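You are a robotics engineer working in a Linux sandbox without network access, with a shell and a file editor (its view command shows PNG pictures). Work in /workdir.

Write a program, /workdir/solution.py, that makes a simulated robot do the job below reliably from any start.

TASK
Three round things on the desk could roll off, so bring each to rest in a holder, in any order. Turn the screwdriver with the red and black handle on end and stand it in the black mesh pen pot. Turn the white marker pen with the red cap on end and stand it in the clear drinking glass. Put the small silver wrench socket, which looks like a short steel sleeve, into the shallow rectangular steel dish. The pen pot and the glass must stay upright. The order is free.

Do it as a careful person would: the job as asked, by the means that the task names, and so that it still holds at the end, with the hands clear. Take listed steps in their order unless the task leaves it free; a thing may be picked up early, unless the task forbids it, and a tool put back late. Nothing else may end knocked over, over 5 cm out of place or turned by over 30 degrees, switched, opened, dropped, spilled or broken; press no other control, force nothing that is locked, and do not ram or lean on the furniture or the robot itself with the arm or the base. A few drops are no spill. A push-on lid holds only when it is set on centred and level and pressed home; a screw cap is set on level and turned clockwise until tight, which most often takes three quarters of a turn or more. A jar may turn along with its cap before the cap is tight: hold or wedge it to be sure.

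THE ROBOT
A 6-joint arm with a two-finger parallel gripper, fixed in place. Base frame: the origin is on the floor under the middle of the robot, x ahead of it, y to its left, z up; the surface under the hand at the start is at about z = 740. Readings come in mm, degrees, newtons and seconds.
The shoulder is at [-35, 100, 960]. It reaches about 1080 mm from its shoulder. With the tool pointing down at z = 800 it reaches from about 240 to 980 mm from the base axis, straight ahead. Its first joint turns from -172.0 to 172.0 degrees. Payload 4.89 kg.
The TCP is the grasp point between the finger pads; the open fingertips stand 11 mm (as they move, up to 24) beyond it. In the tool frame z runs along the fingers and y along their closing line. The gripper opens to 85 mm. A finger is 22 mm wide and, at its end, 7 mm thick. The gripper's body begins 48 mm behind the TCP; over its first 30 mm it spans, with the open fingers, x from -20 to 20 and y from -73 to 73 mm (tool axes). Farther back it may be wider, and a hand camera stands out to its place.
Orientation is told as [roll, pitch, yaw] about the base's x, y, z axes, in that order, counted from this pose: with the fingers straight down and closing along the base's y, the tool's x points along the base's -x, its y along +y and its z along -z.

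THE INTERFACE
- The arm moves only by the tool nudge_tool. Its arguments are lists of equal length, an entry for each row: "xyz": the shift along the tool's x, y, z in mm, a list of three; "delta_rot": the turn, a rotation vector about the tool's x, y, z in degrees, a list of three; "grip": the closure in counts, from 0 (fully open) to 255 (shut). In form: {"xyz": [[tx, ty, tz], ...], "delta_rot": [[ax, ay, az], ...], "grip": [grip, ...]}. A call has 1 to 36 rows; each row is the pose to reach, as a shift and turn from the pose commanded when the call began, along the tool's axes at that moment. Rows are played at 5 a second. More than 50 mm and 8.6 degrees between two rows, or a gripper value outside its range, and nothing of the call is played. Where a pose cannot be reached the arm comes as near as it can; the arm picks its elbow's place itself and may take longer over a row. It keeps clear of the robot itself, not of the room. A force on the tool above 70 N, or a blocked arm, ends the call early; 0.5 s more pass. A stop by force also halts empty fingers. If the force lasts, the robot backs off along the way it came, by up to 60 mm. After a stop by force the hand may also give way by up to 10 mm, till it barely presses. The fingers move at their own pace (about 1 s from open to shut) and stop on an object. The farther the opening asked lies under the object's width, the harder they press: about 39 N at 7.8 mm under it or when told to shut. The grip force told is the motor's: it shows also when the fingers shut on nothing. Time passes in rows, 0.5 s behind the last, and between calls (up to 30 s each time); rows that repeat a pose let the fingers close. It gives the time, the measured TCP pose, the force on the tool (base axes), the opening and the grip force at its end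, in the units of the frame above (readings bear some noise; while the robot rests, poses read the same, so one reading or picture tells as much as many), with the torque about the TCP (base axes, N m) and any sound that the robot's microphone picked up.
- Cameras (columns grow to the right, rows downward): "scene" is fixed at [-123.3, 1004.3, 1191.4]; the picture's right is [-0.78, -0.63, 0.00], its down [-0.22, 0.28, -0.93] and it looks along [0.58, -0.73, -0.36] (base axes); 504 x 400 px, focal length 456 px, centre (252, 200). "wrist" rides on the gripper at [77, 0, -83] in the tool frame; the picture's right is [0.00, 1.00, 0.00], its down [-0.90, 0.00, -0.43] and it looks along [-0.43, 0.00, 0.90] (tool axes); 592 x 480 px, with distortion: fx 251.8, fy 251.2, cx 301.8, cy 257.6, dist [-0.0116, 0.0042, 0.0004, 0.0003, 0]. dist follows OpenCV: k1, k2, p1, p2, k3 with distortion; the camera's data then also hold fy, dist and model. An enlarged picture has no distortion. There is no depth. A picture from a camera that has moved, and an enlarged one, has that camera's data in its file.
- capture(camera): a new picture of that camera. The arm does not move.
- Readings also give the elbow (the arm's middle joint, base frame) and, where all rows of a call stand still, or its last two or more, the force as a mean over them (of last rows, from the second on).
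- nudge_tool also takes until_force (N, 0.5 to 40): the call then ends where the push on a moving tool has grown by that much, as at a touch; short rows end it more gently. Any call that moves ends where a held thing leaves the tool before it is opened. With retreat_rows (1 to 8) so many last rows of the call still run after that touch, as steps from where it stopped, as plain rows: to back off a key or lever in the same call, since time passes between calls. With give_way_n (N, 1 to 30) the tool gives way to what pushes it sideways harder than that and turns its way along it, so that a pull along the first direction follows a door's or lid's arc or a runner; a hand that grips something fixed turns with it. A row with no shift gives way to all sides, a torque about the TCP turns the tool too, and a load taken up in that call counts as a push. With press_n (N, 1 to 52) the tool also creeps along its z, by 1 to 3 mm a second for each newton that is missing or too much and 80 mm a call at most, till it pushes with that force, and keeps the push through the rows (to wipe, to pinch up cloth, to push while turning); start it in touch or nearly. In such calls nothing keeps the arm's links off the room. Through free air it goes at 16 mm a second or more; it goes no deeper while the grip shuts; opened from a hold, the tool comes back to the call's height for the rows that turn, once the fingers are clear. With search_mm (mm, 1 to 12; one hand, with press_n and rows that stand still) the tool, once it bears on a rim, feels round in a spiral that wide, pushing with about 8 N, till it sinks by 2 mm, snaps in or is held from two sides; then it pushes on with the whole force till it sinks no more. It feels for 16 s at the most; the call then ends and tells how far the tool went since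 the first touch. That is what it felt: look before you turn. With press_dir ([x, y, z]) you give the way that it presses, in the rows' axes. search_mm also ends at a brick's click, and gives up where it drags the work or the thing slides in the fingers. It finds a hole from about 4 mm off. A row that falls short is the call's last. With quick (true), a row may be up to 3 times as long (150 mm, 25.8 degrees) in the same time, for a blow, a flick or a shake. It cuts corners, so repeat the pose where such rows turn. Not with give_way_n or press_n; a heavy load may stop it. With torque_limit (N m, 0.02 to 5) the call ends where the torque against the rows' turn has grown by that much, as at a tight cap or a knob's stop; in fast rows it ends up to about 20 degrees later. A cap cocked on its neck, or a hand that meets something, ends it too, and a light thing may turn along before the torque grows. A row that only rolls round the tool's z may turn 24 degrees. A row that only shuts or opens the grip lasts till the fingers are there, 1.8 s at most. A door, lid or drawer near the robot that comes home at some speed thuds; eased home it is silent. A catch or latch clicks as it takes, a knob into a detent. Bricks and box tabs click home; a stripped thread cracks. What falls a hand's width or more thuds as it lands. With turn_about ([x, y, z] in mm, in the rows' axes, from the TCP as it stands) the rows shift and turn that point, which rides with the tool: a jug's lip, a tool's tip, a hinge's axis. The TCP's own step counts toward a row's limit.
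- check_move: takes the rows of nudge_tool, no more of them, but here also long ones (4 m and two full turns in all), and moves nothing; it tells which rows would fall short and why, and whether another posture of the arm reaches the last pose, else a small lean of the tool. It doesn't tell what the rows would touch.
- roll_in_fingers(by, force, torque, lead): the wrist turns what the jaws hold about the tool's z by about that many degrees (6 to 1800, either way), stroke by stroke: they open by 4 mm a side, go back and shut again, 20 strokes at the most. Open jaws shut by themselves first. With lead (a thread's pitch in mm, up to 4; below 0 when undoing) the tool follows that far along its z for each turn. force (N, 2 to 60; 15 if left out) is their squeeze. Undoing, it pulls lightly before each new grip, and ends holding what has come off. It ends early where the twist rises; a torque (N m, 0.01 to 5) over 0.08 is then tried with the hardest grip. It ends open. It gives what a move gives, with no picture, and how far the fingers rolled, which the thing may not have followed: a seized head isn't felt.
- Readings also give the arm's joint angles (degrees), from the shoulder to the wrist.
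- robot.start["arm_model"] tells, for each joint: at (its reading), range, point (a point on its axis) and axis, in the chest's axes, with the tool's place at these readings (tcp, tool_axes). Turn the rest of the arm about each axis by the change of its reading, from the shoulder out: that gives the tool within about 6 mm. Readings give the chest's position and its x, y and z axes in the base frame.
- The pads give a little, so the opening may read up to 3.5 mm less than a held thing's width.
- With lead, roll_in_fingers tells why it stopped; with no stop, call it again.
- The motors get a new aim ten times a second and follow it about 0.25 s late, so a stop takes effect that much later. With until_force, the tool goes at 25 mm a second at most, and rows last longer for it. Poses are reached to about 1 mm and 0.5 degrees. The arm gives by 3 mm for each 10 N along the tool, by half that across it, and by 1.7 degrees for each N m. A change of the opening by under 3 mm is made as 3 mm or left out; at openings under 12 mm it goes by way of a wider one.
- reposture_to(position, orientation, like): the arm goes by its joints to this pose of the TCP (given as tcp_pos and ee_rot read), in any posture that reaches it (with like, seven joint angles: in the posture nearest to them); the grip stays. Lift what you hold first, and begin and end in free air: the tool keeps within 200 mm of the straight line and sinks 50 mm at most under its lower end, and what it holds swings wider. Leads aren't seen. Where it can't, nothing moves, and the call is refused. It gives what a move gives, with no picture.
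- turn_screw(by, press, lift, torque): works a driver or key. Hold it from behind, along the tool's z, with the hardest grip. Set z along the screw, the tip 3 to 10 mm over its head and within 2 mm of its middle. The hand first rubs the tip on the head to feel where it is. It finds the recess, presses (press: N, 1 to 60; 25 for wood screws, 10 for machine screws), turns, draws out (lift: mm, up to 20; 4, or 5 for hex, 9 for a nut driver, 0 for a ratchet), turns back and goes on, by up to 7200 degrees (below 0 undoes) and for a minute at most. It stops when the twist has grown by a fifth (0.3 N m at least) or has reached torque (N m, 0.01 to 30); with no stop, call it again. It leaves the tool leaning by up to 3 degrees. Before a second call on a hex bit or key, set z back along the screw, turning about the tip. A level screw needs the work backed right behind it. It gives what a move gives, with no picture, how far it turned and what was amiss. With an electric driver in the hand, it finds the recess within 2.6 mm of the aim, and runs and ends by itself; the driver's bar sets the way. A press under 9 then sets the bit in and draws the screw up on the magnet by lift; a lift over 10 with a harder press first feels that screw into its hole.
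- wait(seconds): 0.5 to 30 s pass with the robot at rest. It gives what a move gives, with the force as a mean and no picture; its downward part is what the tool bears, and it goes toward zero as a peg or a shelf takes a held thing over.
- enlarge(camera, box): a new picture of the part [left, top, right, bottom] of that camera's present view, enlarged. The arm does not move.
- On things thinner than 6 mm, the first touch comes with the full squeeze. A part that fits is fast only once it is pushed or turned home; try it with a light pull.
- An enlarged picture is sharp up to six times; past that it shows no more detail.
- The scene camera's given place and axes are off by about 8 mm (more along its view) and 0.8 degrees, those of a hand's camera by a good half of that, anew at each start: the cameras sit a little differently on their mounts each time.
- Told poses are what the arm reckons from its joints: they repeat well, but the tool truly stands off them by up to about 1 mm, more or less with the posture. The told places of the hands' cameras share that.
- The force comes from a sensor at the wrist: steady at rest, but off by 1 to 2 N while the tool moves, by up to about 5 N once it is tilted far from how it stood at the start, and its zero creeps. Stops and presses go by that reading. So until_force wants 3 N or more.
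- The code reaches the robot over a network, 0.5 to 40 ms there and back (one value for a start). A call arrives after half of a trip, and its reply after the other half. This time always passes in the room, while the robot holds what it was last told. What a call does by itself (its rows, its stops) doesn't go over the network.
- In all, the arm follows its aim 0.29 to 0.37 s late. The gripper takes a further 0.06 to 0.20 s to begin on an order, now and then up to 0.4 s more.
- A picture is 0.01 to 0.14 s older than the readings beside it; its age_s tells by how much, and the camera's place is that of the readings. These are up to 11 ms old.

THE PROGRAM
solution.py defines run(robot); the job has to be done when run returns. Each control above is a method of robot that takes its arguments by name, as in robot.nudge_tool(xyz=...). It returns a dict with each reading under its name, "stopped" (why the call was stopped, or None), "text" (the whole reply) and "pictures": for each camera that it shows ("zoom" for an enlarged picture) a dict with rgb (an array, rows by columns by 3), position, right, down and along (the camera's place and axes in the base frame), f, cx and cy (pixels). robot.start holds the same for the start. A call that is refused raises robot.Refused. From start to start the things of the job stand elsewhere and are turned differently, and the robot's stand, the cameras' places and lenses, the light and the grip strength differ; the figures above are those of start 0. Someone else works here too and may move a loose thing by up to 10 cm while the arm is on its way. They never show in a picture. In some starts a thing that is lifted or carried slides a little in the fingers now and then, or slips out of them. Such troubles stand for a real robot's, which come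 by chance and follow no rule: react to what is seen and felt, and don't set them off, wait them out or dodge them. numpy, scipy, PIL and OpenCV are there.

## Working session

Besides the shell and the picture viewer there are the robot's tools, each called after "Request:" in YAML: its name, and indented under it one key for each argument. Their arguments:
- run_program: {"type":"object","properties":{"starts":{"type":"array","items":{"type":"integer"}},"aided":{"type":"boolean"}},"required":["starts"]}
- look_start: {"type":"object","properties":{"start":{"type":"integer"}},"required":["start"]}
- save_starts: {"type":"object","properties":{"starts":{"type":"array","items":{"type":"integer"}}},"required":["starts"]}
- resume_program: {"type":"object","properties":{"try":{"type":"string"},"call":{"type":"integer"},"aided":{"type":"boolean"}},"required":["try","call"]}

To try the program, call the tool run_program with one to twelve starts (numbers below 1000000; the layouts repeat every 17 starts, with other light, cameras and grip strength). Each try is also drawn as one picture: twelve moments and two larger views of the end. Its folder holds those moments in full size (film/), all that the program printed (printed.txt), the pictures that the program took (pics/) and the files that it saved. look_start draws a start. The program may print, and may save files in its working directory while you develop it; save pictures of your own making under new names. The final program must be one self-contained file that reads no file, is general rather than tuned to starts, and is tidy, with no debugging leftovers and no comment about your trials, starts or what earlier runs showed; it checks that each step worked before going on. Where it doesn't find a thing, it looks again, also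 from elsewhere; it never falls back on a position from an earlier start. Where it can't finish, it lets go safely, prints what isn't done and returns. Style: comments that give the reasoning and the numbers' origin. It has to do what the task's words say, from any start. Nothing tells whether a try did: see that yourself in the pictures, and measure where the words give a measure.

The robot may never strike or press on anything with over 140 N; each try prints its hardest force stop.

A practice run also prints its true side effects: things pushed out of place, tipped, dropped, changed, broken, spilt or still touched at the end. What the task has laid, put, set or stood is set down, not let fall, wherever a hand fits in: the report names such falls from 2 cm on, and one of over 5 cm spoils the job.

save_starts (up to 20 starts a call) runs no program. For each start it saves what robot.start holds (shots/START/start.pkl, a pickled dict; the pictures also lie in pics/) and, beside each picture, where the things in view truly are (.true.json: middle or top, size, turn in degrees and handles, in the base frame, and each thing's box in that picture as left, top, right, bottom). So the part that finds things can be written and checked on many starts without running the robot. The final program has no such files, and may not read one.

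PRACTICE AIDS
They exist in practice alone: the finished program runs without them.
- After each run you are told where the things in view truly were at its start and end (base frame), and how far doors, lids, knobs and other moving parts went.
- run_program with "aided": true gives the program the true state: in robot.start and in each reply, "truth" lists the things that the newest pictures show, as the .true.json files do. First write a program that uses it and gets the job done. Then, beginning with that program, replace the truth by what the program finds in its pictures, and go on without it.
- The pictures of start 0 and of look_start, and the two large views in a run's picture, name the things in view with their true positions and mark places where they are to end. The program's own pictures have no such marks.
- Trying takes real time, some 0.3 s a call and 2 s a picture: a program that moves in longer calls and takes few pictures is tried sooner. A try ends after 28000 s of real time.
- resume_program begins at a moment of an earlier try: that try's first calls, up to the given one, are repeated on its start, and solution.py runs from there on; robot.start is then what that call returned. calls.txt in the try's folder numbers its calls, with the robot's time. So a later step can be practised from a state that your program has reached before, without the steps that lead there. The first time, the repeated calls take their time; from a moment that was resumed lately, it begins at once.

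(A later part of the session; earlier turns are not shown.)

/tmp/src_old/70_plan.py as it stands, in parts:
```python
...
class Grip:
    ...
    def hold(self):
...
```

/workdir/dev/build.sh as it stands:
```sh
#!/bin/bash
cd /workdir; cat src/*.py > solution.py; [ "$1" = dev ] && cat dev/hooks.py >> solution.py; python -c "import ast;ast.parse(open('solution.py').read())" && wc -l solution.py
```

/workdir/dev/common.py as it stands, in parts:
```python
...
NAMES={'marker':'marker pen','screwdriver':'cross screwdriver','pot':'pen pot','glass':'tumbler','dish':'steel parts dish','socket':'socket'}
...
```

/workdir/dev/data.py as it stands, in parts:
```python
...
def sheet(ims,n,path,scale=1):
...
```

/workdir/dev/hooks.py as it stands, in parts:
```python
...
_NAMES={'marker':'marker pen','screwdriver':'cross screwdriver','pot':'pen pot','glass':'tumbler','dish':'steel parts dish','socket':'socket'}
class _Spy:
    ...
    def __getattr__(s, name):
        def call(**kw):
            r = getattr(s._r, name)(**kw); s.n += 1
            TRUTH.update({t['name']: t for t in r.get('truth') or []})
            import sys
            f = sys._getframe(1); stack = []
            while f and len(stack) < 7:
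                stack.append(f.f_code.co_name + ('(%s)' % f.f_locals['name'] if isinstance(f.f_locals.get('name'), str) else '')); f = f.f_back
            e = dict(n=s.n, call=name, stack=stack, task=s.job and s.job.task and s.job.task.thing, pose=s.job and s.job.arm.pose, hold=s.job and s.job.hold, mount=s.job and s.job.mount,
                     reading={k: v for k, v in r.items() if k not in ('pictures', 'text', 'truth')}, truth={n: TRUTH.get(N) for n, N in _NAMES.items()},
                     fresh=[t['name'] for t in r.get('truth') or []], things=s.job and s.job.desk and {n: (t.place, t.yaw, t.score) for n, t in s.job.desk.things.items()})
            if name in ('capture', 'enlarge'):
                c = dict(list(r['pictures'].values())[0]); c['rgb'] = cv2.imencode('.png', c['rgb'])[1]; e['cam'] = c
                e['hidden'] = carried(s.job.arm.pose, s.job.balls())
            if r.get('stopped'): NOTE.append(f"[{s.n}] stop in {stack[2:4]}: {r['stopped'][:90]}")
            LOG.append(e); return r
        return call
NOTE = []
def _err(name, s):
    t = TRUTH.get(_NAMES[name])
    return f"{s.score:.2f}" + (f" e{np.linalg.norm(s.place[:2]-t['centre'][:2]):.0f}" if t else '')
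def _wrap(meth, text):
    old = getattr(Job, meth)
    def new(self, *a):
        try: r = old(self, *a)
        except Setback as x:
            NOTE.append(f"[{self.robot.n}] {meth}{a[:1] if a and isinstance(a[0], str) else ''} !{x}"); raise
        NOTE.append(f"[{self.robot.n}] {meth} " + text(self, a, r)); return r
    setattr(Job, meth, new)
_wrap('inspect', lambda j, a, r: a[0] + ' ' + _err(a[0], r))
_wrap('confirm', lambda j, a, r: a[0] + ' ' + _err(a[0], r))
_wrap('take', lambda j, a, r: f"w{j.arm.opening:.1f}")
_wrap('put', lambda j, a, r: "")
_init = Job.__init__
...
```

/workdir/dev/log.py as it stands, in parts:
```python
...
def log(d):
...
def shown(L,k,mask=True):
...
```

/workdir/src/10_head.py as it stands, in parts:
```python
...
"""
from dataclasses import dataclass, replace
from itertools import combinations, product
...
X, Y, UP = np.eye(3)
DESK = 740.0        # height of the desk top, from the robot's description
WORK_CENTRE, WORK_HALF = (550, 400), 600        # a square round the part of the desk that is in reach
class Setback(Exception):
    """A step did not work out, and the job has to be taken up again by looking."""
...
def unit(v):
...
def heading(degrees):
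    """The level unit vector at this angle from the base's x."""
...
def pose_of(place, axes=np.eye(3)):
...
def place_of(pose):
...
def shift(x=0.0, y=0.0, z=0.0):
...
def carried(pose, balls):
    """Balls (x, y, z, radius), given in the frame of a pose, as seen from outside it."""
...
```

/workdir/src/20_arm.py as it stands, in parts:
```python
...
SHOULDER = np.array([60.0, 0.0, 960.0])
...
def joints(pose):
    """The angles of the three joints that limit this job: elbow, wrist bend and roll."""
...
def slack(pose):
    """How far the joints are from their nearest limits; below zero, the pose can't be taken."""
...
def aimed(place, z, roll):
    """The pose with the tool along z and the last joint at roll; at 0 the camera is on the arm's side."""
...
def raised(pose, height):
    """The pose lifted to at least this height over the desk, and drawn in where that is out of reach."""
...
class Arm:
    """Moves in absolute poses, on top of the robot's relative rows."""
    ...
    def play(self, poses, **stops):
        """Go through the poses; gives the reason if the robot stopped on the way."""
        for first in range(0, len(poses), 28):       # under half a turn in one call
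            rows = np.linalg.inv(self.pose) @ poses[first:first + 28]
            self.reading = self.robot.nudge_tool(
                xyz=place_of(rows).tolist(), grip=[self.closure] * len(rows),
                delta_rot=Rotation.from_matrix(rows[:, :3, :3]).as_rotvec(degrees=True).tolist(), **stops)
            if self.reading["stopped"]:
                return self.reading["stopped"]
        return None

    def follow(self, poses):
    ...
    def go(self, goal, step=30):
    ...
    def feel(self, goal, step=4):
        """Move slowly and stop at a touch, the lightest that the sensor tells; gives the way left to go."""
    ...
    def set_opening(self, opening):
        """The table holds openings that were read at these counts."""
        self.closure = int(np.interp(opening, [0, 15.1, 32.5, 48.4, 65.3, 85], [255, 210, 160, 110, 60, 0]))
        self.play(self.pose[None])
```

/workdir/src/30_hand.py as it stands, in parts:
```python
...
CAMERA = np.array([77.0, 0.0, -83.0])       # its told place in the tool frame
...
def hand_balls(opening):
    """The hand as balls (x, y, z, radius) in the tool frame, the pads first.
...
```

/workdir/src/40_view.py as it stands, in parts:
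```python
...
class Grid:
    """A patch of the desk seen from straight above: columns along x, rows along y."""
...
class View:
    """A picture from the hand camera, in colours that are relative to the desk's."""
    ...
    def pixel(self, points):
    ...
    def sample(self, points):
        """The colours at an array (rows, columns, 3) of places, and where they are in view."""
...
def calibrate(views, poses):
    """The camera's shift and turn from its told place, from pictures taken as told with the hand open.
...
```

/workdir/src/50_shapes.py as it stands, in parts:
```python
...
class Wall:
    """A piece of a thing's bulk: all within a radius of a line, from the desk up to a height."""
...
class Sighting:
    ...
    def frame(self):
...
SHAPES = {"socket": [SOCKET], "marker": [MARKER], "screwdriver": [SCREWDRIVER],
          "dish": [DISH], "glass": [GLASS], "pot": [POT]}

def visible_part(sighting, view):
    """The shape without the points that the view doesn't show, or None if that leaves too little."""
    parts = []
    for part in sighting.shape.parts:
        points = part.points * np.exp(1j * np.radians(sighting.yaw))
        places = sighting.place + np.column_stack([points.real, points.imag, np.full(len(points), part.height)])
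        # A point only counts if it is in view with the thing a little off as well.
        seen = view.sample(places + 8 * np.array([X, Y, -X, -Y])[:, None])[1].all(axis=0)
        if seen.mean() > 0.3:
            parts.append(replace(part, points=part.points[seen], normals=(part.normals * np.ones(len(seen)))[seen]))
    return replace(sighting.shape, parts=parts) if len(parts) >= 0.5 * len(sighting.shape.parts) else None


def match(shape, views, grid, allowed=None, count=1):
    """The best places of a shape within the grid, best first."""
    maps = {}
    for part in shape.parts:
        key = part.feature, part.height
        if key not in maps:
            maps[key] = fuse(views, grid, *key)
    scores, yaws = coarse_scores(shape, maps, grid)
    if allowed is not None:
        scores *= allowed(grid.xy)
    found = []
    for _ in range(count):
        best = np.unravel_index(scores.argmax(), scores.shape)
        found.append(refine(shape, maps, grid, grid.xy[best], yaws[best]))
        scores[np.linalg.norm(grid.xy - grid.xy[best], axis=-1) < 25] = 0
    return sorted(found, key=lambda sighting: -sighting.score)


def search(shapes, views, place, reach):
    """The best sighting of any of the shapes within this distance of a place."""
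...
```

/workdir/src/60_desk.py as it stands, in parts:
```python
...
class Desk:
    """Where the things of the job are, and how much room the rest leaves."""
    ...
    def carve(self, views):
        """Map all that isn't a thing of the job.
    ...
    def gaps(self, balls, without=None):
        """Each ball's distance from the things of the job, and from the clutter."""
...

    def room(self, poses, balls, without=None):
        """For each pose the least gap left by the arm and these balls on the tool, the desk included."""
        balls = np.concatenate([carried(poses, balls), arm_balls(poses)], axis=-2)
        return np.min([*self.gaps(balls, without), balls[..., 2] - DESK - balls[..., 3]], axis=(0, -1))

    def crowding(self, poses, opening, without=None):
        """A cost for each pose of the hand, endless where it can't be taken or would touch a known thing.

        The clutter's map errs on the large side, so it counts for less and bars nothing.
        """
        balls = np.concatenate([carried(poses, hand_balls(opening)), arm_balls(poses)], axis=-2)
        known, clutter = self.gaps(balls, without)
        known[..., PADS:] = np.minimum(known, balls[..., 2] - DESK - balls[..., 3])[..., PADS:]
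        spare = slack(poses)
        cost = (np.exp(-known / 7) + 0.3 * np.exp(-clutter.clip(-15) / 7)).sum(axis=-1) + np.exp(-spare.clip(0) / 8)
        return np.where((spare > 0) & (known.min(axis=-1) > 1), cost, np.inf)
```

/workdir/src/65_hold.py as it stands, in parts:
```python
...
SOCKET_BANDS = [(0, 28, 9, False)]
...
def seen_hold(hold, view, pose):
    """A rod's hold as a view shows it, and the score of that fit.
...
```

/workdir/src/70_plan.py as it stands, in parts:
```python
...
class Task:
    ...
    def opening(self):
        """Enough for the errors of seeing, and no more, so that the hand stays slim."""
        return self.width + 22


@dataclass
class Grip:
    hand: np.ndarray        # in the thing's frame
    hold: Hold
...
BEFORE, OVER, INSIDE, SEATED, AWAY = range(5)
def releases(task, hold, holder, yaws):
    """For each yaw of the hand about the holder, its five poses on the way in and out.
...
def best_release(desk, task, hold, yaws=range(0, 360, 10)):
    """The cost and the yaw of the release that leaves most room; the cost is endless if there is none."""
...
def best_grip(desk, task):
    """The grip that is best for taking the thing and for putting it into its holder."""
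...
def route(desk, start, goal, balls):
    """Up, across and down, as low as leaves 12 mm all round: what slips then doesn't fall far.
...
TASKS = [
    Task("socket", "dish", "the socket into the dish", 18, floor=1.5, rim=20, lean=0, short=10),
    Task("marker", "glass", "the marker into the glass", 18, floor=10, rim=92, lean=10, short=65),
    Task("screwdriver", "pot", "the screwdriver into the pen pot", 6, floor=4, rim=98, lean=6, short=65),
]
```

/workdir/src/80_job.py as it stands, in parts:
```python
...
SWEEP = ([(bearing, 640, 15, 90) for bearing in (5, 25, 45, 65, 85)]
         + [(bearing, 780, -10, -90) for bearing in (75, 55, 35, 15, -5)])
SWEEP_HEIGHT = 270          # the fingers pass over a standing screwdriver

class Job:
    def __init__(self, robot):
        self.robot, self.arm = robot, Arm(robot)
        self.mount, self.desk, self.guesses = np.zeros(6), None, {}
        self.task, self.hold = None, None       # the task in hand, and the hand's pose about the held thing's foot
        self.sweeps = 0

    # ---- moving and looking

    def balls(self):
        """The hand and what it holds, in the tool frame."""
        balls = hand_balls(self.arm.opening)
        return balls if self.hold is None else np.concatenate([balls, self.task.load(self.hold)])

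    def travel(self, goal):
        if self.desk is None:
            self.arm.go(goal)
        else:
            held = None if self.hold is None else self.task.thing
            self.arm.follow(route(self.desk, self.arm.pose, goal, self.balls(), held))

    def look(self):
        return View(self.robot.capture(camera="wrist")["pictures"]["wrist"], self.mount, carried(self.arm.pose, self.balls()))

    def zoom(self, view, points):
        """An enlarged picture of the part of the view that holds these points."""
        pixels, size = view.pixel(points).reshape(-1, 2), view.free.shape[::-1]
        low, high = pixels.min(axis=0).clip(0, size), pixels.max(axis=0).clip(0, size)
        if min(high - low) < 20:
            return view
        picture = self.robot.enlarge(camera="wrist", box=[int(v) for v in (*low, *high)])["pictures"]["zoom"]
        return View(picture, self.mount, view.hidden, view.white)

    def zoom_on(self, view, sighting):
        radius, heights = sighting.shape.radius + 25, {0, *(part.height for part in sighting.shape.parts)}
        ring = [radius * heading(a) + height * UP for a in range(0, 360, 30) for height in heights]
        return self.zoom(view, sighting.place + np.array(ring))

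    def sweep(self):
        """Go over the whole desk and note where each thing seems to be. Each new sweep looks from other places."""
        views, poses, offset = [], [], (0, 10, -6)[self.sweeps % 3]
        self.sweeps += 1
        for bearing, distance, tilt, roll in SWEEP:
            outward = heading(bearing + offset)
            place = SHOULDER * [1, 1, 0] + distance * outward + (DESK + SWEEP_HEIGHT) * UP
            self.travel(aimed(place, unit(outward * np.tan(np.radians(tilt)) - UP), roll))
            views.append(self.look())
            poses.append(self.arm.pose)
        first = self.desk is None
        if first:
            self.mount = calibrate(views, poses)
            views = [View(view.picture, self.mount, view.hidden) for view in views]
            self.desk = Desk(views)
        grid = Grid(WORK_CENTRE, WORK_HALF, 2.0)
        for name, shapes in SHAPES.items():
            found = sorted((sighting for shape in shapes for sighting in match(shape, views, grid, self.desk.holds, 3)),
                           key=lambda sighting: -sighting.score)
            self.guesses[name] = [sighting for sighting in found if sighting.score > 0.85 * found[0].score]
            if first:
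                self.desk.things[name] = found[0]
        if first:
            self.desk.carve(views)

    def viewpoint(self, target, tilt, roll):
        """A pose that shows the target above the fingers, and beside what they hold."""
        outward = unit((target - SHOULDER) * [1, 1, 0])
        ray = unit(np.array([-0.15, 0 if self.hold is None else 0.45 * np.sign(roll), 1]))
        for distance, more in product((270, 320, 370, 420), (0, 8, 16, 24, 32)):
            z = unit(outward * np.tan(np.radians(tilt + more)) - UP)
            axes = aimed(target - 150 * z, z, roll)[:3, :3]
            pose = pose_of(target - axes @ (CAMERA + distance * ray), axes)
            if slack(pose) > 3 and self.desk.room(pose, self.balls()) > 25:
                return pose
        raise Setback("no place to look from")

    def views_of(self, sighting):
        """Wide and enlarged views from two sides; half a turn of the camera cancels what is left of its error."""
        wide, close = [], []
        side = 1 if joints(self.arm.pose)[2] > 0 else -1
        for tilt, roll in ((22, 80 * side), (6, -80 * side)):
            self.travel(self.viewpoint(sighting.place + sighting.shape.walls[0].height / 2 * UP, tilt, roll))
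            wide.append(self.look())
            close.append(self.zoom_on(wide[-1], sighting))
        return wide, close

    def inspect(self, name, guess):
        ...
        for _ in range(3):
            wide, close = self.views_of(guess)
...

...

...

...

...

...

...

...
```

```bash
cd /workdir; python - <<'E'
s=open('src/20_arm.py').read()
s=s.replace('''            self.reading = self.robot.nudge_tool(
                xyz=place_of(rows).tolist(), grip=[self.closure] * len(rows),
                delta_rot=Rotation.from_matrix(rows[:, :3, :3]).as_rotvec(degrees=True).tolist(), **stops)
''','''            try:
                self.reading = self.robot.nudge_tool(
                    xyz=place_of(rows).tolist(), grip=[self.closure] * len(rows),
                    delta_rot=Rotation.from_matrix(rows[:, :3, :3]).as_rotvec(degrees=True).tolist(), **stops)
            except self.robot.Refused as refusal:
                raise Setback(f"a move was refused ({refusal})") from refusal
''')
s=s.replace('''        self.play(self.pose[None])

''','''        self.play(self.pose[None])

    def settle(self):
        """Give the fingers time to shut, should they have lost what they held."""
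        self.reading = self.robot.wait(seconds=1)

''')
open('src/20_arm.py','w').write(s)
s=open('src/60_desk.py').read()
s=s.replace('''    def room(self, poses, balls, without=None):''','''    def room(self, poses, balls):''').replace('*self.gaps(balls, without), balls','*self.gaps(balls), balls')
s=s.replace('''    def crowding(''','''    def above(self, pose):
        """The lowest pose over this one that is clear of what lies flat, and has room for the open hand."""
        poses = [raised(pose, height) for height in range(70, 300, 15)]
        return next((higher for higher in poses if self.room(higher, hand_balls(85)) > 10), poses[-1])

    def crowding(''')
open('src/60_desk.py','w').write(s)
s=open('src/80_job.py').read()
head=s[:s.index('class Job:')]
open('src/80_job.py','w').write(head+'''class Job:
    def __init__(self, robot):
        self.robot, self.arm = robot, Arm(robot)
        self.mount, self.desk, self.sweeps = np.zeros(6), None, 0
        self.guesses = {}                       # for each thing, the sightings to follow up first
        self.taken = set()                      # the things that have been in the hand
        self.hold, self.origin = None, None     # while one is held: how, and the pose in which it was taken

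    # ---- moving and looking

    def balls(self):
        """The hand and what it holds, in the tool frame."""
        balls = hand_balls(self.arm.opening)
        return np.concatenate([balls, self.hold.balls]) if self.hold else balls

    def travel(self, goal):
        if self.desk is None:
            self.arm.go(goal)
        else:
            self.arm.follow(route(self.desk, self.arm.pose, goal, self.balls()))

    def look(self):
        picture = self.robot.capture(camera="wrist")["pictures"]["wrist"]
        return View(picture, self.mount, carried(self.arm.pose, self.balls()))

    def zoom(self, view, sighting):
        """An enlarged picture of the part of the view that is round a sighting."""
        radius, heights = sighting.shape.radius + 25, {0, *(part.height for part in sighting.shape.parts)}
        ring = [radius * heading(angle) + height * UP for angle in range(0, 360, 30) for height in heights]
        pixels, size = view.pixel(sighting.place + np.array(ring)), view.free.shape[::-1]
        low, high = pixels.min(axis=0).clip(0, size), pixels.max(axis=0).clip(0, size)
        if min(high - low) < 20:
            return view
        picture = self.robot.enlarge(camera="wrist", box=[int(v) for v in (*low, *high)])["pictures"]["zoom"]
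        return View(picture, self.mount, view.hidden, view.white)

    def sweep(self):
        """Go over the whole desk and note where each thing seems to be. Each new sweep looks from other places."""
        views, poses, offset = [], [], (0, 10, -6)[self.sweeps % 3]
        self.sweeps += 1
        for bearing, distance, tilt, roll in SWEEP:
            outward = heading(bearing + offset)
            place = SHOULDER * [1, 1, 0] + distance * outward + (DESK + SWEEP_HEIGHT) * UP
            self.travel(aimed(place, unit(outward * np.tan(np.radians(tilt)) - UP), roll))
            views.append(self.look())
            poses.append(self.arm.pose)
        first = self.desk is None
        if first:
            self.mount = calibrate(views, poses)
            views = [View(view.picture, self.mount, view.hidden) for view in views]
            self.desk = Desk(views)
        grid = Grid(WORK_CENTRE, WORK_HALF, 2.0)
        for name, shapes in SHAPES.items():
            found = sorted((sighting for shape in shapes for sighting in match(shape, views, grid, self.desk.holds, 3)),
                           key=lambda sighting: -sighting.score)
            self.guesses[name] = [sighting for sighting in found if sighting.score > 0.85 * found[0].score]
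            if first:
                self.desk.things[name] = found[0]
        if first:
            self.desk.carve(views)

    def viewpoint(self, target, tilt, roll):
        """A pose that shows the target above the fingers, and beside what they hold."""
        outward = unit((target - SHOULDER) * [1, 1, 0])
        ray = unit(np.array([-0.15, 0.45 * np.sign(roll) if self.hold else 0, 1]))
        for distance, more in product(range(270, 500, 50), range(0, 41, 8)):
            z = unit(outward * np.tan(np.radians(tilt + more)) - UP)
            axes = aimed(target - 150 * z, z, roll)[:3, :3]
            pose = pose_of(target - axes @ (CAMERA + distance * ray), axes)
            if slack(pose) > 3 and self.desk.room(pose, self.balls()) > 25:
                return pose
        raise Setback("there is no place to look from")

    def inspect(self, name, guess):
        """The best sighting at the guess, or as far from it as someone may have moved the thing; and its views.

        It is seen from two sides: half a turn of the camera cancels what is left of its error.
        """
        for _ in range(3):
            wide, close = [], []
            side = 1 if joints(self.arm.pose)[2] > 0 else -1
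            for tilt, roll in ((22, 80 * side), (6, -80 * side)):
                self.travel(self.viewpoint(guess.place + guess.shape.walls[0].height / 2 * UP, tilt, roll))
                wide.append(self.look())
                close.append(self.zoom(wide[-1], guess))
            self.notice(wide, name)
            seen = search(SHAPES[name], close, guess.place, 15)
            guess = search(SHAPES[name], wide, guess.place, 130)
            if np.linalg.norm(guess.place - seen.place) < 15 or guess.score < seen.score:
                break
        return seen, wide, close

    def notice(self, views, besides):
        """Keep the map up to date with other things that have been moved; the socket is too small to tell so."""
        for name, old in self.desk.things.items():
            if name not in (besides, "socket"):
                new = search([old.shape], views, old.place, 120)
                if new.sure and np.linalg.norm(new.place - old.place) > 25:
                    self.desk.things[name], self.guesses[name] = new, [new]

    def find(self, name):
        """Look closely where the thing should be; failing that, sweep the desk again. Gives the views."""
        for again in (False, True):
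            if again:
                self.sweep()
            best, *views = max((self.inspect(name, guess) for guess in self.guesses[name]), key=lambda seen: seen[0].score)
            if best.sure:
                self.desk.things[name], self.guesses[name] = best, [best]
                return views
        raise Setback(f"the {name} was not found")

    # ---- checks

    def confirm(self, name, wide, must_show=True):
        """Make sure that a thing is still in its place. If it isn't, find it and start over."""
        old = self.desk.things[name]
        close = self.zoom(wide, old)
        shape = visible_part(old, close, edges_only=bool(self.hold))
        if shape is None and not must_show:
            return None
        new = shape and search([shape], [close], old.place, 15)
        if not new or new.score < 0.7 * shape.enough or np.linalg.norm(new.place - old.place) > 10:
            if must_show:
                self.find(name)
                raise Setback(f"the {name} was not where it had been")
        return new

    def check_hold(self, task, wide):
        """Make sure that the thing is in the hand, and measure how; gives how far its foot has slid."""
        if not task.fits(self.arm.opening):
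            raise Setback(f"the {task.thing} slipped out")
        if self.hold.bands is SOCKET_BANDS:
            return 0
        pose, before = self.arm.pose, self.hold
        view = View(wide.picture, self.mount, carried(pose, hand_balls(self.arm.opening)))
        hold, self.score = seen_hold(before, view, pose)
        if self.score < 0.5:
            self.lay_down(task)
            raise Setback(f"the {task.thing} was not seen in the hand")
        self.hold = hold
        return np.linalg.norm(place_of(hold.foot - before.foot))

    def check_aim(self, task, must_show):
        wide = self.look()
        if self.check_hold(task, wide) > 8:
            raise Setback(f"the {task.thing} slid in the fingers")
        self.confirm(task.holder, wide, must_show)

    def is_stowed(self, task):
        """Whether the holder is seen standing, with the thing in it."""
        wide, close = self.find(task.holder)
        return task.thing in self.taken and task.holder in self.desk.filled

    # ---- taking and putting

    def take(self, task):
        arm, desk = self.arm, self.desk
        self.find(task.thing)
        grip = best_grip(desk, task)
        pose = desk.things[task.thing].frame @ grip.hand
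        self.travel(desk.above(pose))
        wide = self.look()
        self.notice([wide], task.thing)
        self.confirm(task.thing, wide)
        arm.set_opening(task.opening)
        if arm.feel(pose) > 4:
            raise Setback(f"the fingers met something over the {task.thing}")
        arm.set_opening(0)
        if not task.fits(arm.opening):
            raise Setback(f"the fingers shut to {arm.opening:.0f} mm, which is not the {task.thing}")
        self.hold, self.origin = grip.hold, pose
        self.taken.add(task.thing)
        del desk.things[task.thing]
        arm.go(shift(z=15) @ pose, 5)
        self.check_hold(task, self.look())

    def put(self, task):
        arm, desk = self.arm, self.desk
        cost, yaw = best_release(desk, task, self.hold)
        if cost == np.inf:
            self.lay_down(task)
            raise Setback(f"the hand has no room or reach at the {task.holder}")

        def pose(stage):
            return releases(task, self.hold, desk.things[task.holder], [yaw])[0, stage]

        self.travel(pose(BEFORE))
        self.check_aim(task, must_show=True)
        arm.go(pose(OVER), 15)
        self.check_aim(task, must_show=False)
        if arm.feel(pose(INSIDE)) > 4:
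            raise Setback(f"the {task.thing} met the rim of the {task.holder}")
        self.check_aim(task, must_show=False)
        # Aimed 12 mm under the holder's floor, the thing has to touch down about that much early.
        self.left = arm.feel(shift(z=-12) @ pose(SEATED), 2)
        if not 2 < self.left < 24 or not task.fits(arm.opening):
            raise Setback(f"the {task.thing} did not touch down on the floor of the {task.holder}")
        away, length = pose(AWAY), self.hold.bands[-1][1]
        self.let_go(task)
        # A rod may lean by 30 degrees to any side.
        desk.filled[task.holder] = [Wall(0, 0, max(10, length / 2 - 15), length + task.floor + 5)]
        arm.go(away, 10)

    def let_go(self, task):
        """Open the fingers, and note where to look for the thing should it be missed."""
        if self.hold:
            middle = carried(self.arm.pose, self.hold.balls)[:, :2].mean(axis=0)
            self.guesses[task.thing] = [Sighting(SHAPES[task.thing][0], np.r_[middle, DESK], 0, 0)]
        self.hold = None
        self.arm.set_opening(self.arm.opening + 22)

    def lay_down(self, task):
        """Lower the held thing by feel onto the place it was taken from, and let go."""
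        sag = max(0, DESK - carried(self.origin, self.hold.balls)[:, 2].min())
        self.travel(shift(z=sag + 30) @ self.origin)
        self.arm.feel(self.origin, 2)
        self.let_go(task)

    def free_hand(self, task):
        """Unless the thing is still held: let go, rise, and open wide so that the camera sees more."""
        if self.hold:
            self.arm.settle()
            if task.fits(self.arm.opening):
                return
        if self.arm.closure == 255:
            self.let_go(task)
        if self.arm.closure:
            self.arm.go(self.desk.above(self.arm.pose))
            self.arm.set_opening(85)

    def stow(self, task):
        """Work until the thing is seen in its holder; failing that, gives the last setback."""
        trouble = f"the {task.thing} is not seen in the {task.holder}"
        for _ in range(10):
            try:
                self.free_hand(task)
                if not self.hold:
                    if self.is_stowed(task):
                        return None
                    self.take(task)
                self.put(task)
            except Setback as setback:
                trouble = str(setback)
        with suppress(Setback):
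            if self.hold:
                self.lay_down(task)
            self.free_hand(task)
        return trouble


def run(robot):
    job = Job(robot)
    job.sweep()
    troubles = [job.stow(task) for task in TASKS]
    for task, trouble in zip(TASKS, troubles):
        if trouble:
            print(f"Not done: {task.words}, as {trouble}.")
''')
s=open('src/70_plan.py').read()
s=s.replace('''        return self.width + 22
''','''        return self.width + 22

    def fits(self, opening):
        """Whether shut fingers have the thing between them; their pads give by up to 3.5 mm."""
        return abs(opening - self.width) < 4.5
''')
open('src/70_plan.py','w').write(s)
s=open('src/10_head.py').read()
s=s.replace('from dataclasses','from contextlib import suppress\nfrom dataclasses'); open('src/10_head.py','w').write(s)
s=open('src/50_shapes.py').read()
old=s[s.index('def visible_part'):s.index('def match(')]
new='''def visible_part(sighting, view, edges_only):
    """The shape without the points that the view doesn't show, or None if that leaves too little."""
    wanted, parts = [part for part in sighting.shape.parts if part.feature is edge or not edges_only], []
    for part in wanted:
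        points = part.points * np.exp(1j * np.radians(sighting.yaw))
        places = sighting.place + np.column_stack([points.real, points.imag, np.full(len(points), part.height)])
        # A point only counts if it is in view with the thing a little off as well.
        seen = view.sample(places + 8 * np.array([X, Y, -X, -Y])[:, None])[1].all(axis=0)
        if seen.mean() > 0.3:
            parts.append(replace(part, points=part.points[seen], normals=(part.normals * np.ones(len(seen)))[seen]))
    return replace(sighting.shape, parts=parts) if len(parts) >= 0.5 * len(wanted) else None


'''
open('src/50_shapes.py','w').write(s.replace(old,new))
s=open('dev/hooks.py').read()
s=s.replace("task=s.job and s.job.task and s.job.task.thing,","task=CUR[0],").replace("hold=s.job and s.job.hold,","hold=s.job and s.job.hold and (s.job.hold.foot, s.job.hold.bands),")
s=s.replace("NOTE = []","NOTE = []; CUR=[None]")
s=s.replace("    t = TRUTH.get(_NAMES[name])","    t = TRUTH.get(_NAMES[name])\n    if s is None: return 'unseen'")
s=s.replace("def new(self, *a):\n        try: r = old(self, *a)","def new(self, *a, **kw):\n        if meth=='stow': CUR[0]=a[0].thing\n        try: r = old(self, *a, **kw)")
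s=s.replace("_wrap('inspect', lambda j, a, r: a[0] + ' ' + _err(a[0], r))","_wrap('inspect', lambda j, a, r: a[0] + ' ' + _err(a[0], r[0]))\n_wrap('check_hold', lambda j, a, r: f'{getattr(j,\"score\",0):.2f} d{r:.1f}')\n_wrap('stow', lambda j, a, r: str(r))\n_wrap('lay_down', lambda j, a, r: '')")
s=s.replace('''_wrap('put', lambda j, a, r: "")''','''_wrap('put', lambda j, a, r: f"left {j.left:.1f}")''')
open('dev/hooks.py','w').write(s)
E
dev/build.sh dev
```

```text
1240 solution.py
```

Request:
run_program:
  starts: [0,2,4,7]
  aided: true

```text
start 0: the program ran to its end; ended at 622 s after 343 calls; force stops 0; side effects: none; picture: runs/011_start0/film.png
truly, at the start (base frame, mm): cross screwdriver middle [842.0, 315.0, 755.0], turned -23.0 degrees; pen pot middle [553.0, 386.0, 789.0], turned -15.0 degrees; marker pen middle [298.0, 610.0, 749.0], turned 143.0 degrees; tumbler middle [470.0, 472.0, 786.0], turned -144.0 degrees; socket middle [794.0, 193.0, 754.0], turned -18.0 degrees; steel parts dish middle [964.0, 168.0, 750.0], turned -150.0 degrees; kitchen scale tare button middle [597.0, 646.0, 759.0], slid to -0.0 (shut 0.0, open 2.0)
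truly, at the end (base frame, mm): cross screwdriver middle [790.0, 322.0, 755.0], turned 10.0 degrees; pen pot middle [553.0, 386.0, 789.0], turned -15.0 degrees; marker pen middle [468.0, 479.0, 819.0], turned -84.0 degrees; tumbler middle [470.0, 472.0, 786.0], turned -144.0 degrees; socket middle [963.0, 167.0, 757.0], turned -57.0 degrees; steel parts dish middle [964.0, 168.0, 750.0], turned -150.0 degrees; cell checker middle [912.0, 403.0, 749.0], turned -45.0 degrees; checker lead middle [989.0, 424.0, 743.0]; elevator stick middle [834.0, 555.0, 810.0], turned to 0.0 degrees (shut 0.0, open 26.0); aileron gimbal middle [834.0, 555.0, 777.0], turned to 0.0 degrees (shut 0.0, open 26.0); radio transmitter middle [802.0, 589.0, 768.0], turned -45.0 degrees; checker plug middle [1050.0, 406.0, 745.0], turned -140.0 degrees; three-cell battery pack middle [1077.0, 235.0, 754.0], turned -31.0 degrees; throttle stick middle [757.0, 612.0, 806.0], turned to -26.0 degrees (shut -26.0, open 26.0); rudder gimbal middle [767.0, 622.0, 777.0], turned to 0.0 degrees (shut 0.0, open 26.0); four-cell battery pack middle [1118.0, 297.0, 754.0], turned -54.0 degrees
truly, parts that move: kitchen scale tare button slides from 0 (shut) to 2 (open) mm: -0 at the start, -0 to -0 on the way, -0 at the end; elevator stick turns from 0 (shut) to 26 (open) degrees: 0 at the start, 0 to 0 on the way, 0 at the end; throttle stick turns from -26 (shut) to 26 (open) degrees: -26 at the start, -26 to -26 on the way, -26 at the end; aileron gimbal turns from 0 (shut) to 26 (open) degrees: 0 at the start, 0 to 0 on the way, 0 at the end; rudder gimbal turns from 0 (shut) to 26 (open) degrees: 0 at the start, 0 to 0 on the way, 0 at the end; checker step key slides from 0 (shut) to 2 (open)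 mm: -0 at the start, -0 to -0 on the way, -0 at the end; transmitter power switch slides from 0 (shut) to 10 (open) mm: 0 at the start, 0 to 0 on the way, 0 at the end; motor hold switch turns from -18 (shut) to 18 (open) degrees: 18 at the start, 18 to 18 on the way, 18 at the end
Not done: the screwdriver into the pen pot, as the pot was not where it had been.

start 2: the program ran to its end; ended at 450 s after 224 calls; force stops 0; side effects: none; picture: runs/011_start2/film.png
truly, at the start (base frame, mm): cross screwdriver middle [785.0, 247.0, 755.0], turned -69.0 degrees; pen pot middle [499.0, 472.0, 789.0], turned 99.0 degrees; marker pen middle [132.0, 764.0, 749.0], turned -136.0 degrees; tumbler middle [303.0, 566.0, 786.0], turned -38.0 degrees; socket middle [561.0, 406.0, 754.0], turned -10.0 degrees; steel parts dish middle [629.0, 339.0, 750.0], turned -119.0 degrees; kitchen scale tare button middle [526.0, 646.0, 759.0], slid to -0.0 (shut 0.0, open 2.0); throttle stick middle [687.0, 612.0, 806.0], turned to -26.0 degrees (shut -26.0, open 26.0); transmitter power switch middle [698.0, 564.0, 790.0], slid to 0.0 (shut 0.0, open 10.0)
truly, at the end (base frame, mm): cross screwdriver middle [777.0, 261.0, 755.0], turned -69.0 degrees; pen pot middle [503.0, 474.0, 789.0], turned 96.0 degrees; marker pen middle [308.0, 556.0, 812.0], turned -64.0 degrees; tumbler middle [303.0, 566.0, 786.0], turned -38.0 degrees; socket middle [627.0, 338.0, 757.0], turned 180.0 degrees; steel parts dish middle [629.0, 339.0, 750.0], turned -119.0 degrees; checker step key middle [849.0, 371.0, 759.0], slid to -0.0 (shut 0.0, open 2.0); cell checker middle [841.0, 403.0, 749.0], turned -45.0 degrees; three-cell battery pack middle [1007.0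, 235.0, 754.0], turned -31.0 degrees; checker lead middle [919.0, 424.0, 743.0]; checker plug middle [979.0, 406.0, 745.0], turned -140.0 degrees; four-cell battery pack middle [1047.0, 297.0, 754.0], turned -54.0 degrees; three-cell battery pack middle [1082.0, 360.0, 754.0], turned -41.0 degrees; elevator stick middle [763.0, 555.0, 810.0], turned to 0.0 degrees (shut 0.0, open 26.0); aileron gimbal middle [763.0, 555.0, 777.0], turned to 0.0 degrees (shut 0.0, open 26.0); radio transmitter middle [731.0, 589.0, 768.0], turned -45.0 degrees
truly, parts that move: kitchen scale tare button slides from 0 (shut) to 2 (open) mm: -0 at the start, -0 to -0 on the way, -0 at the end; throttle stick turns from -26 (shut) to 26 (open) degrees: -26 at the start, -26 to -26 on the way, -26 at the end; transmitter power switch slides from 0 (shut) to 10 (open) mm: 0 at the start, 0 to 0 on the way, 0 at the end; checker step key slides from 0 (shut) to 2 (open) mm: -0 at the start, -0 to -0 on the way, -0 at the end; elevator stick turns from 0 (shut) to 26 (open) degrees: 0 at the start, 0 to 0 on the way, 0 at the end; aileron gimbal turns from 0 (shut) to 26 (open) degrees: 0 at the start, 0 to 0 on the way, 0 at the end; rudder gimbal turns from 0 (shut) to 26 (open) degrees: 0 at the start, 0 to 0 on the way, 0 at the end; steel box latch turns from 0 (shut) to 110 (open) degrees: -0 at the start, -0 to -0 on the way, -0 at the end
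Not done: the screwdriver into the pen pot, as the screwdriver slid in the fingers.

start 4: the program ran to its end; ended at 401 s after 200 calls; force stops 0; side effects: none; picture: runs/011_start4/film.png
truly, at the start (base frame, mm): cross screwdriver middle [877.0, 143.0, 755.0], turned 154.0 degrees; pen pot middle [409.0, 387.0, 789.0], turned -142.0 degrees; marker pen middle [309.0, 581.0, 749.0], turned 152.0 degrees; tumbler middle [511.0, 293.0, 786.0], turned 106.0 degrees; socket middle [635.0, 320.0, 754.0], turned -132.0 degrees; steel parts dish middle [749.0, 46.0, 750.0], turned 67.0 degrees
truly, at the end (base frame, mm): cross screwdriver middle [879.0, 141.0, 755.0], turned 154.0 degrees; pen pot middle [409.0, 387.0, 789.0], turned -142.0 degrees; marker pen middle [490.0, 300.0, 817.0], turned -21.0 degrees; tumbler middle [510.0, 293.0, 786.0], turned 106.0 degrees; socket middle [748.0, 48.0, 757.0], turned 140.0 degrees; steel parts dish middle [749.0, 46.0, 750.0], turned 67.0 degrees; checker step key middle [884.0, 264.0, 759.0], slid to -0.0 (shut 0.0, open 2.0); cell checker middle [877.0, 297.0, 749.0], turned -45.0 degrees; three-cell battery pack middle [1042.0, 129.0, 754.0], turned -31.0 degrees; checker lead middle [954.0, 318.0, 743.0]; checker plug middle [1015.0, 300.0, 745.0], turned -140.0 degrees; four-cell battery pack middle [1082.0, 191.0, 754.0], turned -54.0 degrees; three-cell battery pack middle [1118.0, 254.0, 754.0], turned -41.0 degrees; elevator stick middle [798.0, 449.0, 810.0], turned to 0.0 degrees (shut 0.0, open 26.0); aileron gimbal middle [798.0, 449.0, 777.0], turned to 0.0 degrees (shut 0.0, open 26.0); motor hold switch middle [844.0, 468.0, 804.0], turned to 18.0 degrees (shut -18.0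, open 18.0)
truly, parts that move: checker step key slides from 0 (shut) to 2 (open) mm: -0 at the start, -0 to -0 on the way, -0 at the end; elevator stick turns from 0 (shut) to 26 (open) degrees: 0 at the start, 0 to 0 on the way, 0 at the end; throttle stick turns from -26 (shut) to 26 (open) degrees: -26 at the start, -26 to -26 on the way, -26 at the end; aileron gimbal turns from 0 (shut) to 26 (open) degrees: 0 at the start, 0 to 0 on the way, 0 at the end; rudder gimbal turns from 0 (shut) to 26 (open) degrees: 0 at the start, 0 to 0 on the way, 0 at the end; motor hold switch turns from -18 (shut) to 18 (open) degrees: 18 at the start, 18 to 18 on the way, 18 at the end; transmitter power switch slides from 0 (shut) to 10 (open) mm: 0 at the start, 0 to 0 on the way, 0 at the end; steel box latch turns from 0 (shut) to 110 (open) degrees: -0 at the start, -0 to -0 on the way, -0 at the end
Not done: the screwdriver into the pen pot, as a move was refused (row 1 steps farther than a row can; nothing moved).

start 7: the program ran to its end; ended at 399 s after 215 calls; force stops 0; side effects: none; picture: runs/011_start7/film.png
truly, at the start (base frame, mm): cross screwdriver middle [886.0, 178.0, 755.0], turned 46.0 degrees; pen pot middle [619.0, 427.0, 789.0], turned 57.0 degrees; marker pen middle [399.0, 549.0, 749.0], turned 127.0 degrees; tumbler middle [528.0, 579.0, 786.0], turned 0.0 degrees; socket middle [575.0, 503.0, 754.0], turned 146.0 degrees; steel parts dish middle [761.0, 347.0, 750.0], turned 93.0 degrees
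truly, at the end (base frame, mm): cross screwdriver middle [884.0, 175.0, 755.0], turned 46.0 degrees; pen pot middle [619.0, 427.0, 789.0], turned 57.0 degrees; marker pen middle [547.0, 587.0, 817.0], turned 27.0 degrees; tumbler middle [528.0, 579.0, 786.0], turned 0.0 degrees; socket middle [759.0, 347.0, 757.0], turned -144.0 degrees; steel parts dish middle [761.0, 347.0, 750.0], turned 93.0 degrees; three-cell battery pack middle [1077.0, 236.0, 754.0], turned -31.0 degrees; cell checker middle [912.0, 403.0, 749.0], turned -45.0 degrees; four-cell battery pack middle [1117.0, 297.0, 754.0], turned -54.0 degrees; checker lead middle [989.0, 424.0, 743.0]; checker plug middle [1050.0, 406.0, 745.0], turned -140.0 degrees; three-cell battery pack middle [1153.0, 361.0, 754.0], turned -41.0 degrees; elevator stick middle [833.0, 555.0, 810.0], turned to 0.0 degrees (shut 0.0, open 26.0); aileron gimbal middle [833.0, 555.0, 777.0], turned to 0.0 degrees (shut 0.0, open 26.0); top drawer unit drawer middle [1067.0, 127.0, 486.0], slid to 0.0 (shut 0.0, open 455.0); two-cell battery pack middle [1188.0, 424.0, 754.0], turned -53.0 degrees
truly, parts that move: elevator stick turns from 0 (shut) to 26 (open) degrees: 0 at the start, 0 to 0 on the way, 0 at the end; throttle stick turns from -26 (shut) to 26 (open) degrees: -26 at the start, -26 to -26 on the way, -26 at the end; aileron gimbal turns from 0 (shut) to 26 (open) degrees: 0 at the start, 0 to 0 on the way, 0 at the end; rudder gimbal turns from 0 (shut) to 26 (open) degrees: 0 at the start, 0 to 0 on the way, 0 at the end; checker step key slides from 0 (shut) to 2 (open) mm: -0 at the start, -0 to -0 on the way, -0 at the end; kitchen scale tare button slides from 0 (shut) to 2 (open) mm: -0 at the start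, -0 to -0 on the way, -0 at the end; transmitter power switch slides from 0 (shut) to 10 (open) mm: 0 at the start, 0 to 0 on the way, 0 at the end; motor hold switch turns from -18 (shut) to 18 (open) degrees: 18 at the start, 18 to 18 on the way, 18 at the end
Not done: the screwdriver into the pen pot, as the pot was not where it had been.
```

```bash
cd /workdir; cat > dev/n.sh <<'E'
#!/bin/bash
# compact notes
for d in "$@"; do echo "== $d"; sed -e 's/stop in .*the force on the tool changed.*/touch/' -e "s/check_hold/h/; s/inspect/i/; s/confirm/c/; s/screwdriver/scr/g; s/marker/mar/g; s/socket/soc/g" -e "s/stop in \[[^]]*\]: //" $d/notes.txt | cut -c1-90 | tr '\n' ';' | sed 's/\[\([0-9]*\)\] /\1 /g'; echo; done
E
chmod +x dev/n.sh; dev/n.sh runs/011_start{2,4,7}
```

```text
== runs/011_start2
28 i dish 0.55 e3;35 i soc 0.72 e1;38 c soc 0.76 e1;43 h 0.00 d0.0;43 take w19.1;46 h 0.00 d0.0;47 c dish 0.42 e1;49 h 0.00 d0.0;50 c dish 0.44 e1;52 h 0.00 d0.0;53 c dish 0.41 e1;54 touch;56 put left 13.4;65 i dish 0.54 e3;65 stow None;72 i glass 0.77 e1;79 i mar 0.96 e1;82 c mar 0.96 e1;87 h 0.90 d2.3;87 take w20.0;91 h 0.88 d7.1;92 c glass 0.71 e2;94 h 0.88 d0.5;95 c glass 0.67 e0;97 h 0.88 d0.5;98 c glass 0.69 e0;99 touch;101 put left 11.7;110 i glass 0.68 e1;110 stow None;117 i pot 0.66 e4;124 i scr 0.86 e4;128 c scr 0.83 e2;133 h 0.91 d5.5;133 take w6.0;136 h 0.90 d1.3;145 i pot 0.63 e3;145 c('pot',) !the pot was not where it had been;145 put !the pot was not where it had been;149 h 0.91 d11.4;149 put !the scr slid in the fingers;152 h 0.91 d0.7;160 i pot 0.63 e4;160 c('pot',) !the pot was not where it had been;160 put !the pot was not where it had been;164 h 0.91 d4.4;172 i pot 0.64 e2;172 c('pot',) !the pot was not where it had been;172 put !the pot was not where it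 had been;176 h 0.91 d14.4;176 put !the scr slid in the fingers;179 h 0.91 d2.0;187 i pot 0.63 e2;187 c('pot',) !the pot was not where it had been;187 put !the pot was not where it had been;191 h 0.90 d6.5;199 i pot 0.64 e2;199 c('pot',) !the pot was not where it had been;199 put !the pot was not where it had been;202 h 0.77 d19.0;202 put !the scr slid in the fingers;205 h 0.76 d7.3;213 i pot 0.64 e4;213 c('pot',) !the pot was not where it had been;213 put !the pot was not where it had been;217 h 0.76 d38.2;217 put !the scr slid in the fingers;221 touch;222 lay_down ;224 stow the scr slid in the fingers;
== runs/011_start4
28 i dish 0.55 e2;35 i soc 0.65 e1;38 c soc 0.69 e0;43 h 0.00 d0.0;43 take w17.8;45 h 0.00 d0.0;46 c dish 0.41 e1;48 h 0.00 d0.0;49 c dish 0.42 e1;51 h 0.00 d0.0;52 c dish 0.42 e1;53 touch;55 put left 13.6;64 i dish 0.52 e1;64 stow None;71 i glass 0.68 e1;78 i mar 0.96 e1;82 c mar 0.96 e1;87 h 0.86 d3.7;87 take w16.8;90 h 0.88 d2.6;91 c glass 0.66 e2;93 h 0.88 d0.0;94 c glass 0.75 e2;96 h 0.86 d2.0;97 c glass 0.60 e2;98 touch;100 put left 17.6;109 i glass 0.61 e1;109 stow None;116 i pot 0.61 e4;123 i scr 0.78 e2;127 c scr 0.82 e1;132 h 0.91 d5.1;132 take w5.9;136 h 0.87 d3.0;138 i('pot',) !a move was refused (row 1 steps farther than a row can; nothing moved);138 c('pot',) !a move was refused (row 1 steps farther than a row can; nothing moved);138 put !a move was refused (row 1 steps farther than a row can; nothing moved);141 h 0.87 d4.9;143 i('pot',) !a move was refused (row 1 steps farther than a row can; nothing moved);143 c('pot',) !a move was refused (row 1 steps farther than a row can; nothing moved);143 put !a move was refused (row 1 steps farther than a row can; nothing moved);146 h 0.88 d0.7;148 i('pot',) !a move was refused (row 1 steps farther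 than a row can; nothing moved);148 c('pot',) !a move was refused (row 1 steps farther than a row can; nothing moved);148 put !a move was refused (row 1 steps farther than a row can; nothing moved);151 h 0.88 d0.1;153 i('pot',) !a move was refused (row 1 steps farther than a row can; nothing moved);153 c('pot',) !a move was refused (row 1 steps farther than a row can; nothing moved);153 put !a move was refused (row 1 steps farther than a row can; nothing moved);156 h 0.88 d0.5;158 i('pot',) !a move was refused (row 1 steps farther than a row can; nothing moved);158 c('pot',) !a move was refused (row 1 steps farther than a row can; nothing moved);158 put !a move was refused (row 1 steps farther than a row can; nothing moved);161 h 0.87 d0.5;163 i('pot',) !a move was refused (row 1 steps farther than a row can; nothing moved);163 c('pot',) !a move was refused (row 1 steps farther than a row can; nothing moved);163 put !a move was refused (row 1 steps farther than a row can; nothing moved);166 h 0.87 d0.0;168 i('pot',) !a move was refused (row 1 steps farther than a row can; nothing moved);168 c('pot',) !a move was refused (row 1 steps farther than a row can; nothing moved);168 put !a move was refused (row 1 steps farther than a row can; nothing moved);171 h 0.87 d0.4;173 i('pot',) !a move was refused (row 1 steps farther than a row can; nothing moved);173 c('pot',) !a move was refused (row 1 steps farther than a row can; nothing moved);173 put !a move was refused (row 1 steps farther than a row can; nothing moved);176 h 0.88 d5.4;178 i('pot',) !a move was refused (row 1 steps farther than a row can; nothing moved);178 c('pot',) !a move was refused (row 1 steps farther than a row can; nothing moved);178 put !a move was refused (row 1 steps farther than a row can; nothing moved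);181 h 0.87 d1.1;183 i('pot',) !a move was refused (row 1 steps farther than a row can; nothing moved);183 c('pot',) !a move was refused (row 1 steps farther than a row can; nothing moved);183 put !a move was refused (row 1 steps farther than a row can; nothing moved);187 touch;188 lay_down ;190 stow a move was refused (row 1 steps farther than a row can; nothing moved);
== runs/011_start7
28 i dish 0.58 e1;35 i soc 0.70 e2;39 c soc 0.70 e1;44 h 0.00 d0.0;44 take w19.2;46 h 0.00 d0.0;47 c dish 0.46 e3;49 h 0.00 d0.0;50 c dish 0.42 e2;52 h 0.00 d0.0;53 c dish 0.39 e1;54 touch;56 put left 13.7;65 i dish 0.57 e0;65 stow None;72 i glass 0.73 e2;79 i mar 0.96 e4;82 c mar 0.96 e3;87 h 0.86 d1.4;87 take w20.0;90 h 0.89 d1.6;91 c glass 0.58 e1;93 h 0.90 d0.4;94 c glass 0.57 e1;96 h 0.89 d0.5;97 c glass 0.65 e1;98 touch;100 put left 13.4;109 i glass 0.66 e2;109 stow None;116 i pot 0.63 e3;123 i scr 0.81 e2;126 c scr 0.81 e1;131 h 0.87 d7.0;131 take w6.0;134 h 0.82 d2.9;142 i pot 0.61 e2;142 c('pot',) !the pot was not where it had been;142 put !the pot was not where it had been;145 h 0.89 d8.3;145 put !the scr slid in the fingers;149 h 0.84 d0.9;157 i pot 0.60 e2;157 c('pot',) !the pot was not where it had been;157 put !the pot was not where it had been;160 h 0.85 d11.0;160 put !the scr slid in the fingers;163 h 0.85 d0.7;171 i pot 0.61 e2;171 c('pot',) !the pot was not where it had been;171 put !the pot was not where it had been;174 h 0.86 d12.9;174 put !the scr slid in the fingers;177 h 0.86 d0.6;185 i pot 0.61 e2;185 c('pot',) !the pot was not where it had been;185 put !the pot was not where it had been;188 h 0.87 d0.8;196 i pot 0.61 e2;196 c('pot',) !the pot was not where it had been;196 put !the pot was not where it had been;199 h 0.86 d8.8;199 put !the scr slid in the fingers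;202 h 0.86 d0.6;210 i pot 0.61 e2;210 c('pot',) !the pot was not where it had been;210 put !the pot was not where it had been;212 touch;213 lay_down ;215 stow the pot was not where it had been;
```

```bash
cd /workdir; cat > dev/h1.py <<'E'
exec(open('dev/log.py').read())
def true_foot(e,name,bands):
    """true foot place and up direction in the tool frame, from a fresh truth"""
    t=e['truth'][name]; L=bands[-1][1]; c=np.array(t['centre']); P=np.linalg.inv(e['pose'])
    est=e['pose']@e['hold'][0]; best=None
    off=4 if name=='screwdriver' else 0
    for sg in (1,-1):
      for flip in (1,-1):
        el=np.radians(sg*t['tilt']-off); d=flip*(heading(t['yaw'])*np.cos(el)+UP*np.sin(el))
        if best is None or d@est[:3,2]>best@est[:3,2]: best=d
    return (P@np.r_[c,1])[:3],P[:3,:3]@best
if __name__=='__main__':
  for d in sys.argv[1:]:
    L=log(d); print(d)
    for k,e in enumerate(L[:-1]):
        if e['call']=='capture' and e['hold'] and e['task']!='socket' and e['stack'][1] in('take','check_aim') and L[k+1]['hold']:
            f=L[k+1]['hold'][0]; b=e['hold'][1]; c,u=true_foot(e,e['task'],b); mid=(f@[0,0,b[-1][1]/2,1])[:3]
            print(e['n'],e['task'][:3],'fresh' if NAMES[e['task']] in e['fresh'] else 'STALE','mid est',mid.round(0),'true',c.round(0),'pitch est %.1f true %.1f'%(np.degrees(np.arcsin(-f[2,2])),np.degrees(np.arcsin(-u[2]))),'F',e['reading'].get('finger_force'),e['reading'].get('clock'))
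E
python dev/h1.py runs/011_start2 runs/011_start7; python - <<'E'
exec(open('dev/log.py').read())
ims=[]
for d,ns in (('runs/011_start2',(91,133,136)),('runs/011_start7',(97,131,134))):
    L=log(d)
    for n in ns: ims.append(shown(L,n-1))
sheet(ims,3,'pics/s.png',.8)
E
```

```text
runs/011_start2
87 mar fresh mid est [35.  0. 48.] true [37. -1. 42.] pitch est 27.0 true 29.3 F None None
91 mar fresh mid est [34.  0. 52.] true [35. -0. 45.] pitch est 29.7 true 33.0 F None None
94 mar fresh mid est [34.  0. 51.] true [34. -0. 45.] pitch est 30.2 true 32.9 F None None
97 mar fresh mid est [33.  0. 52.] true [35.  0. 45.] pitch est 29.0 true 32.9 F None None
133 scr fresh mid est [16.  0. 29.] true [16. -0. 25.] pitch est 33.7 true 42.7 F None None
136 scr fresh mid est [13.  0. 33.] true [15. -1. 26.] pitch est 32.0 true 29.6 F None None
149 scr fresh mid est [16.  0. 34.] true [17. -1. 31.] pitch est 38.5 true 40.9 F None None
152 scr fresh mid est [15.  0. 34.] true [17. -0. 31.] pitch est 38.0 true 34.4 F None None
164 scr fresh mid est [16.  0. 30.] true [16. -0. 32.] pitch est 42.5 true 37.0 F None None
176 scr fresh mid est [17.  0. 29.] true [16. -1. 38.] pitch est 51.5 true 51.1 F None None
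179 scr fresh mid est [16.  0. 32.] true [17. -0. 38.] pitch est 50.5 true 45.8 F None None
191 scr fresh mid est [18.  0. 35.] true [17. -1. 42.] pitch est 53.0 true 47.5 F None None
202 scr fresh mid est [13.  0. 45.] true [15. -1. 48.] pitch est 58.0 true 61.8 F None None
205 scr fresh mid est [10.  0. 54.] true [14. -1. 47.] pitch est 56.2 true 56.0 F None None
217 scr fresh mid est [ 1.  0. 75.] true [10.  0. 55.] pitch est 65.8 true 57.3 F None None
runs/011_start7
87 mar fresh mid est [34.  0. 48.] true [36. -1. 42.] pitch est 25.7 true 29.4 F None None
90 mar fresh mid est [35.  0. 45.] true [35. -0. 42.] pitch est 27.7 true 30.2 F None None
93 mar fresh mid est [34.  0. 45.] true [34. -0. 42.] pitch est 27.7 true 29.7 F None None
96 mar fresh mid est [35.  0. 44.] true [34. -0. 42.] pitch est 27.5 true 29.8 F None None
131 scr fresh mid est [13.  0. 33.] true [16. -1. 19.] pitch est 8.0 true 12.8 F None None
134 scr fresh mid est [12.  0. 37.] true [15. -0. 19.] pitch est 4.2 true 10.7 F None None
145 scr fresh mid est [13.  0. 35.] true [15. -1. 20.] pitch est 10.2 true 13.1 F None None
149 scr fresh mid est [12.  0. 37.] true [15. -0. 22.] pitch est 9.0 true 13.2 F None None
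160 scr fresh mid est [13.  0. 35.] true [15. -0. 24.] pitch est 16.2 true 17.9 F None None
163 scr fresh mid est [12.  0. 38.] true [15. -0. 23.] pitch est 14.5 true 17.8 F None None
174 scr fresh mid est [15.  0. 41.] true [19.  0. 27.] pitch est 19.7 true 22.0 F None None
177 scr fresh mid est [15.  0. 41.] true [18. -0. 28.] pitch est 19.5 true 21.8 F None None
188 scr fresh mid est [15.  0. 44.] true [18. -1. 27.] pitch est 18.5 true 21.8 F None None
199 scr fresh mid est [15.  0. 41.] true [17. -0. 29.] pitch est 24.7 true 26.0 F None None
202 scr fresh mid est [15.  0. 41.] true [18.  0. 30.] pitch est 25.0 true 25.9 F None None
```

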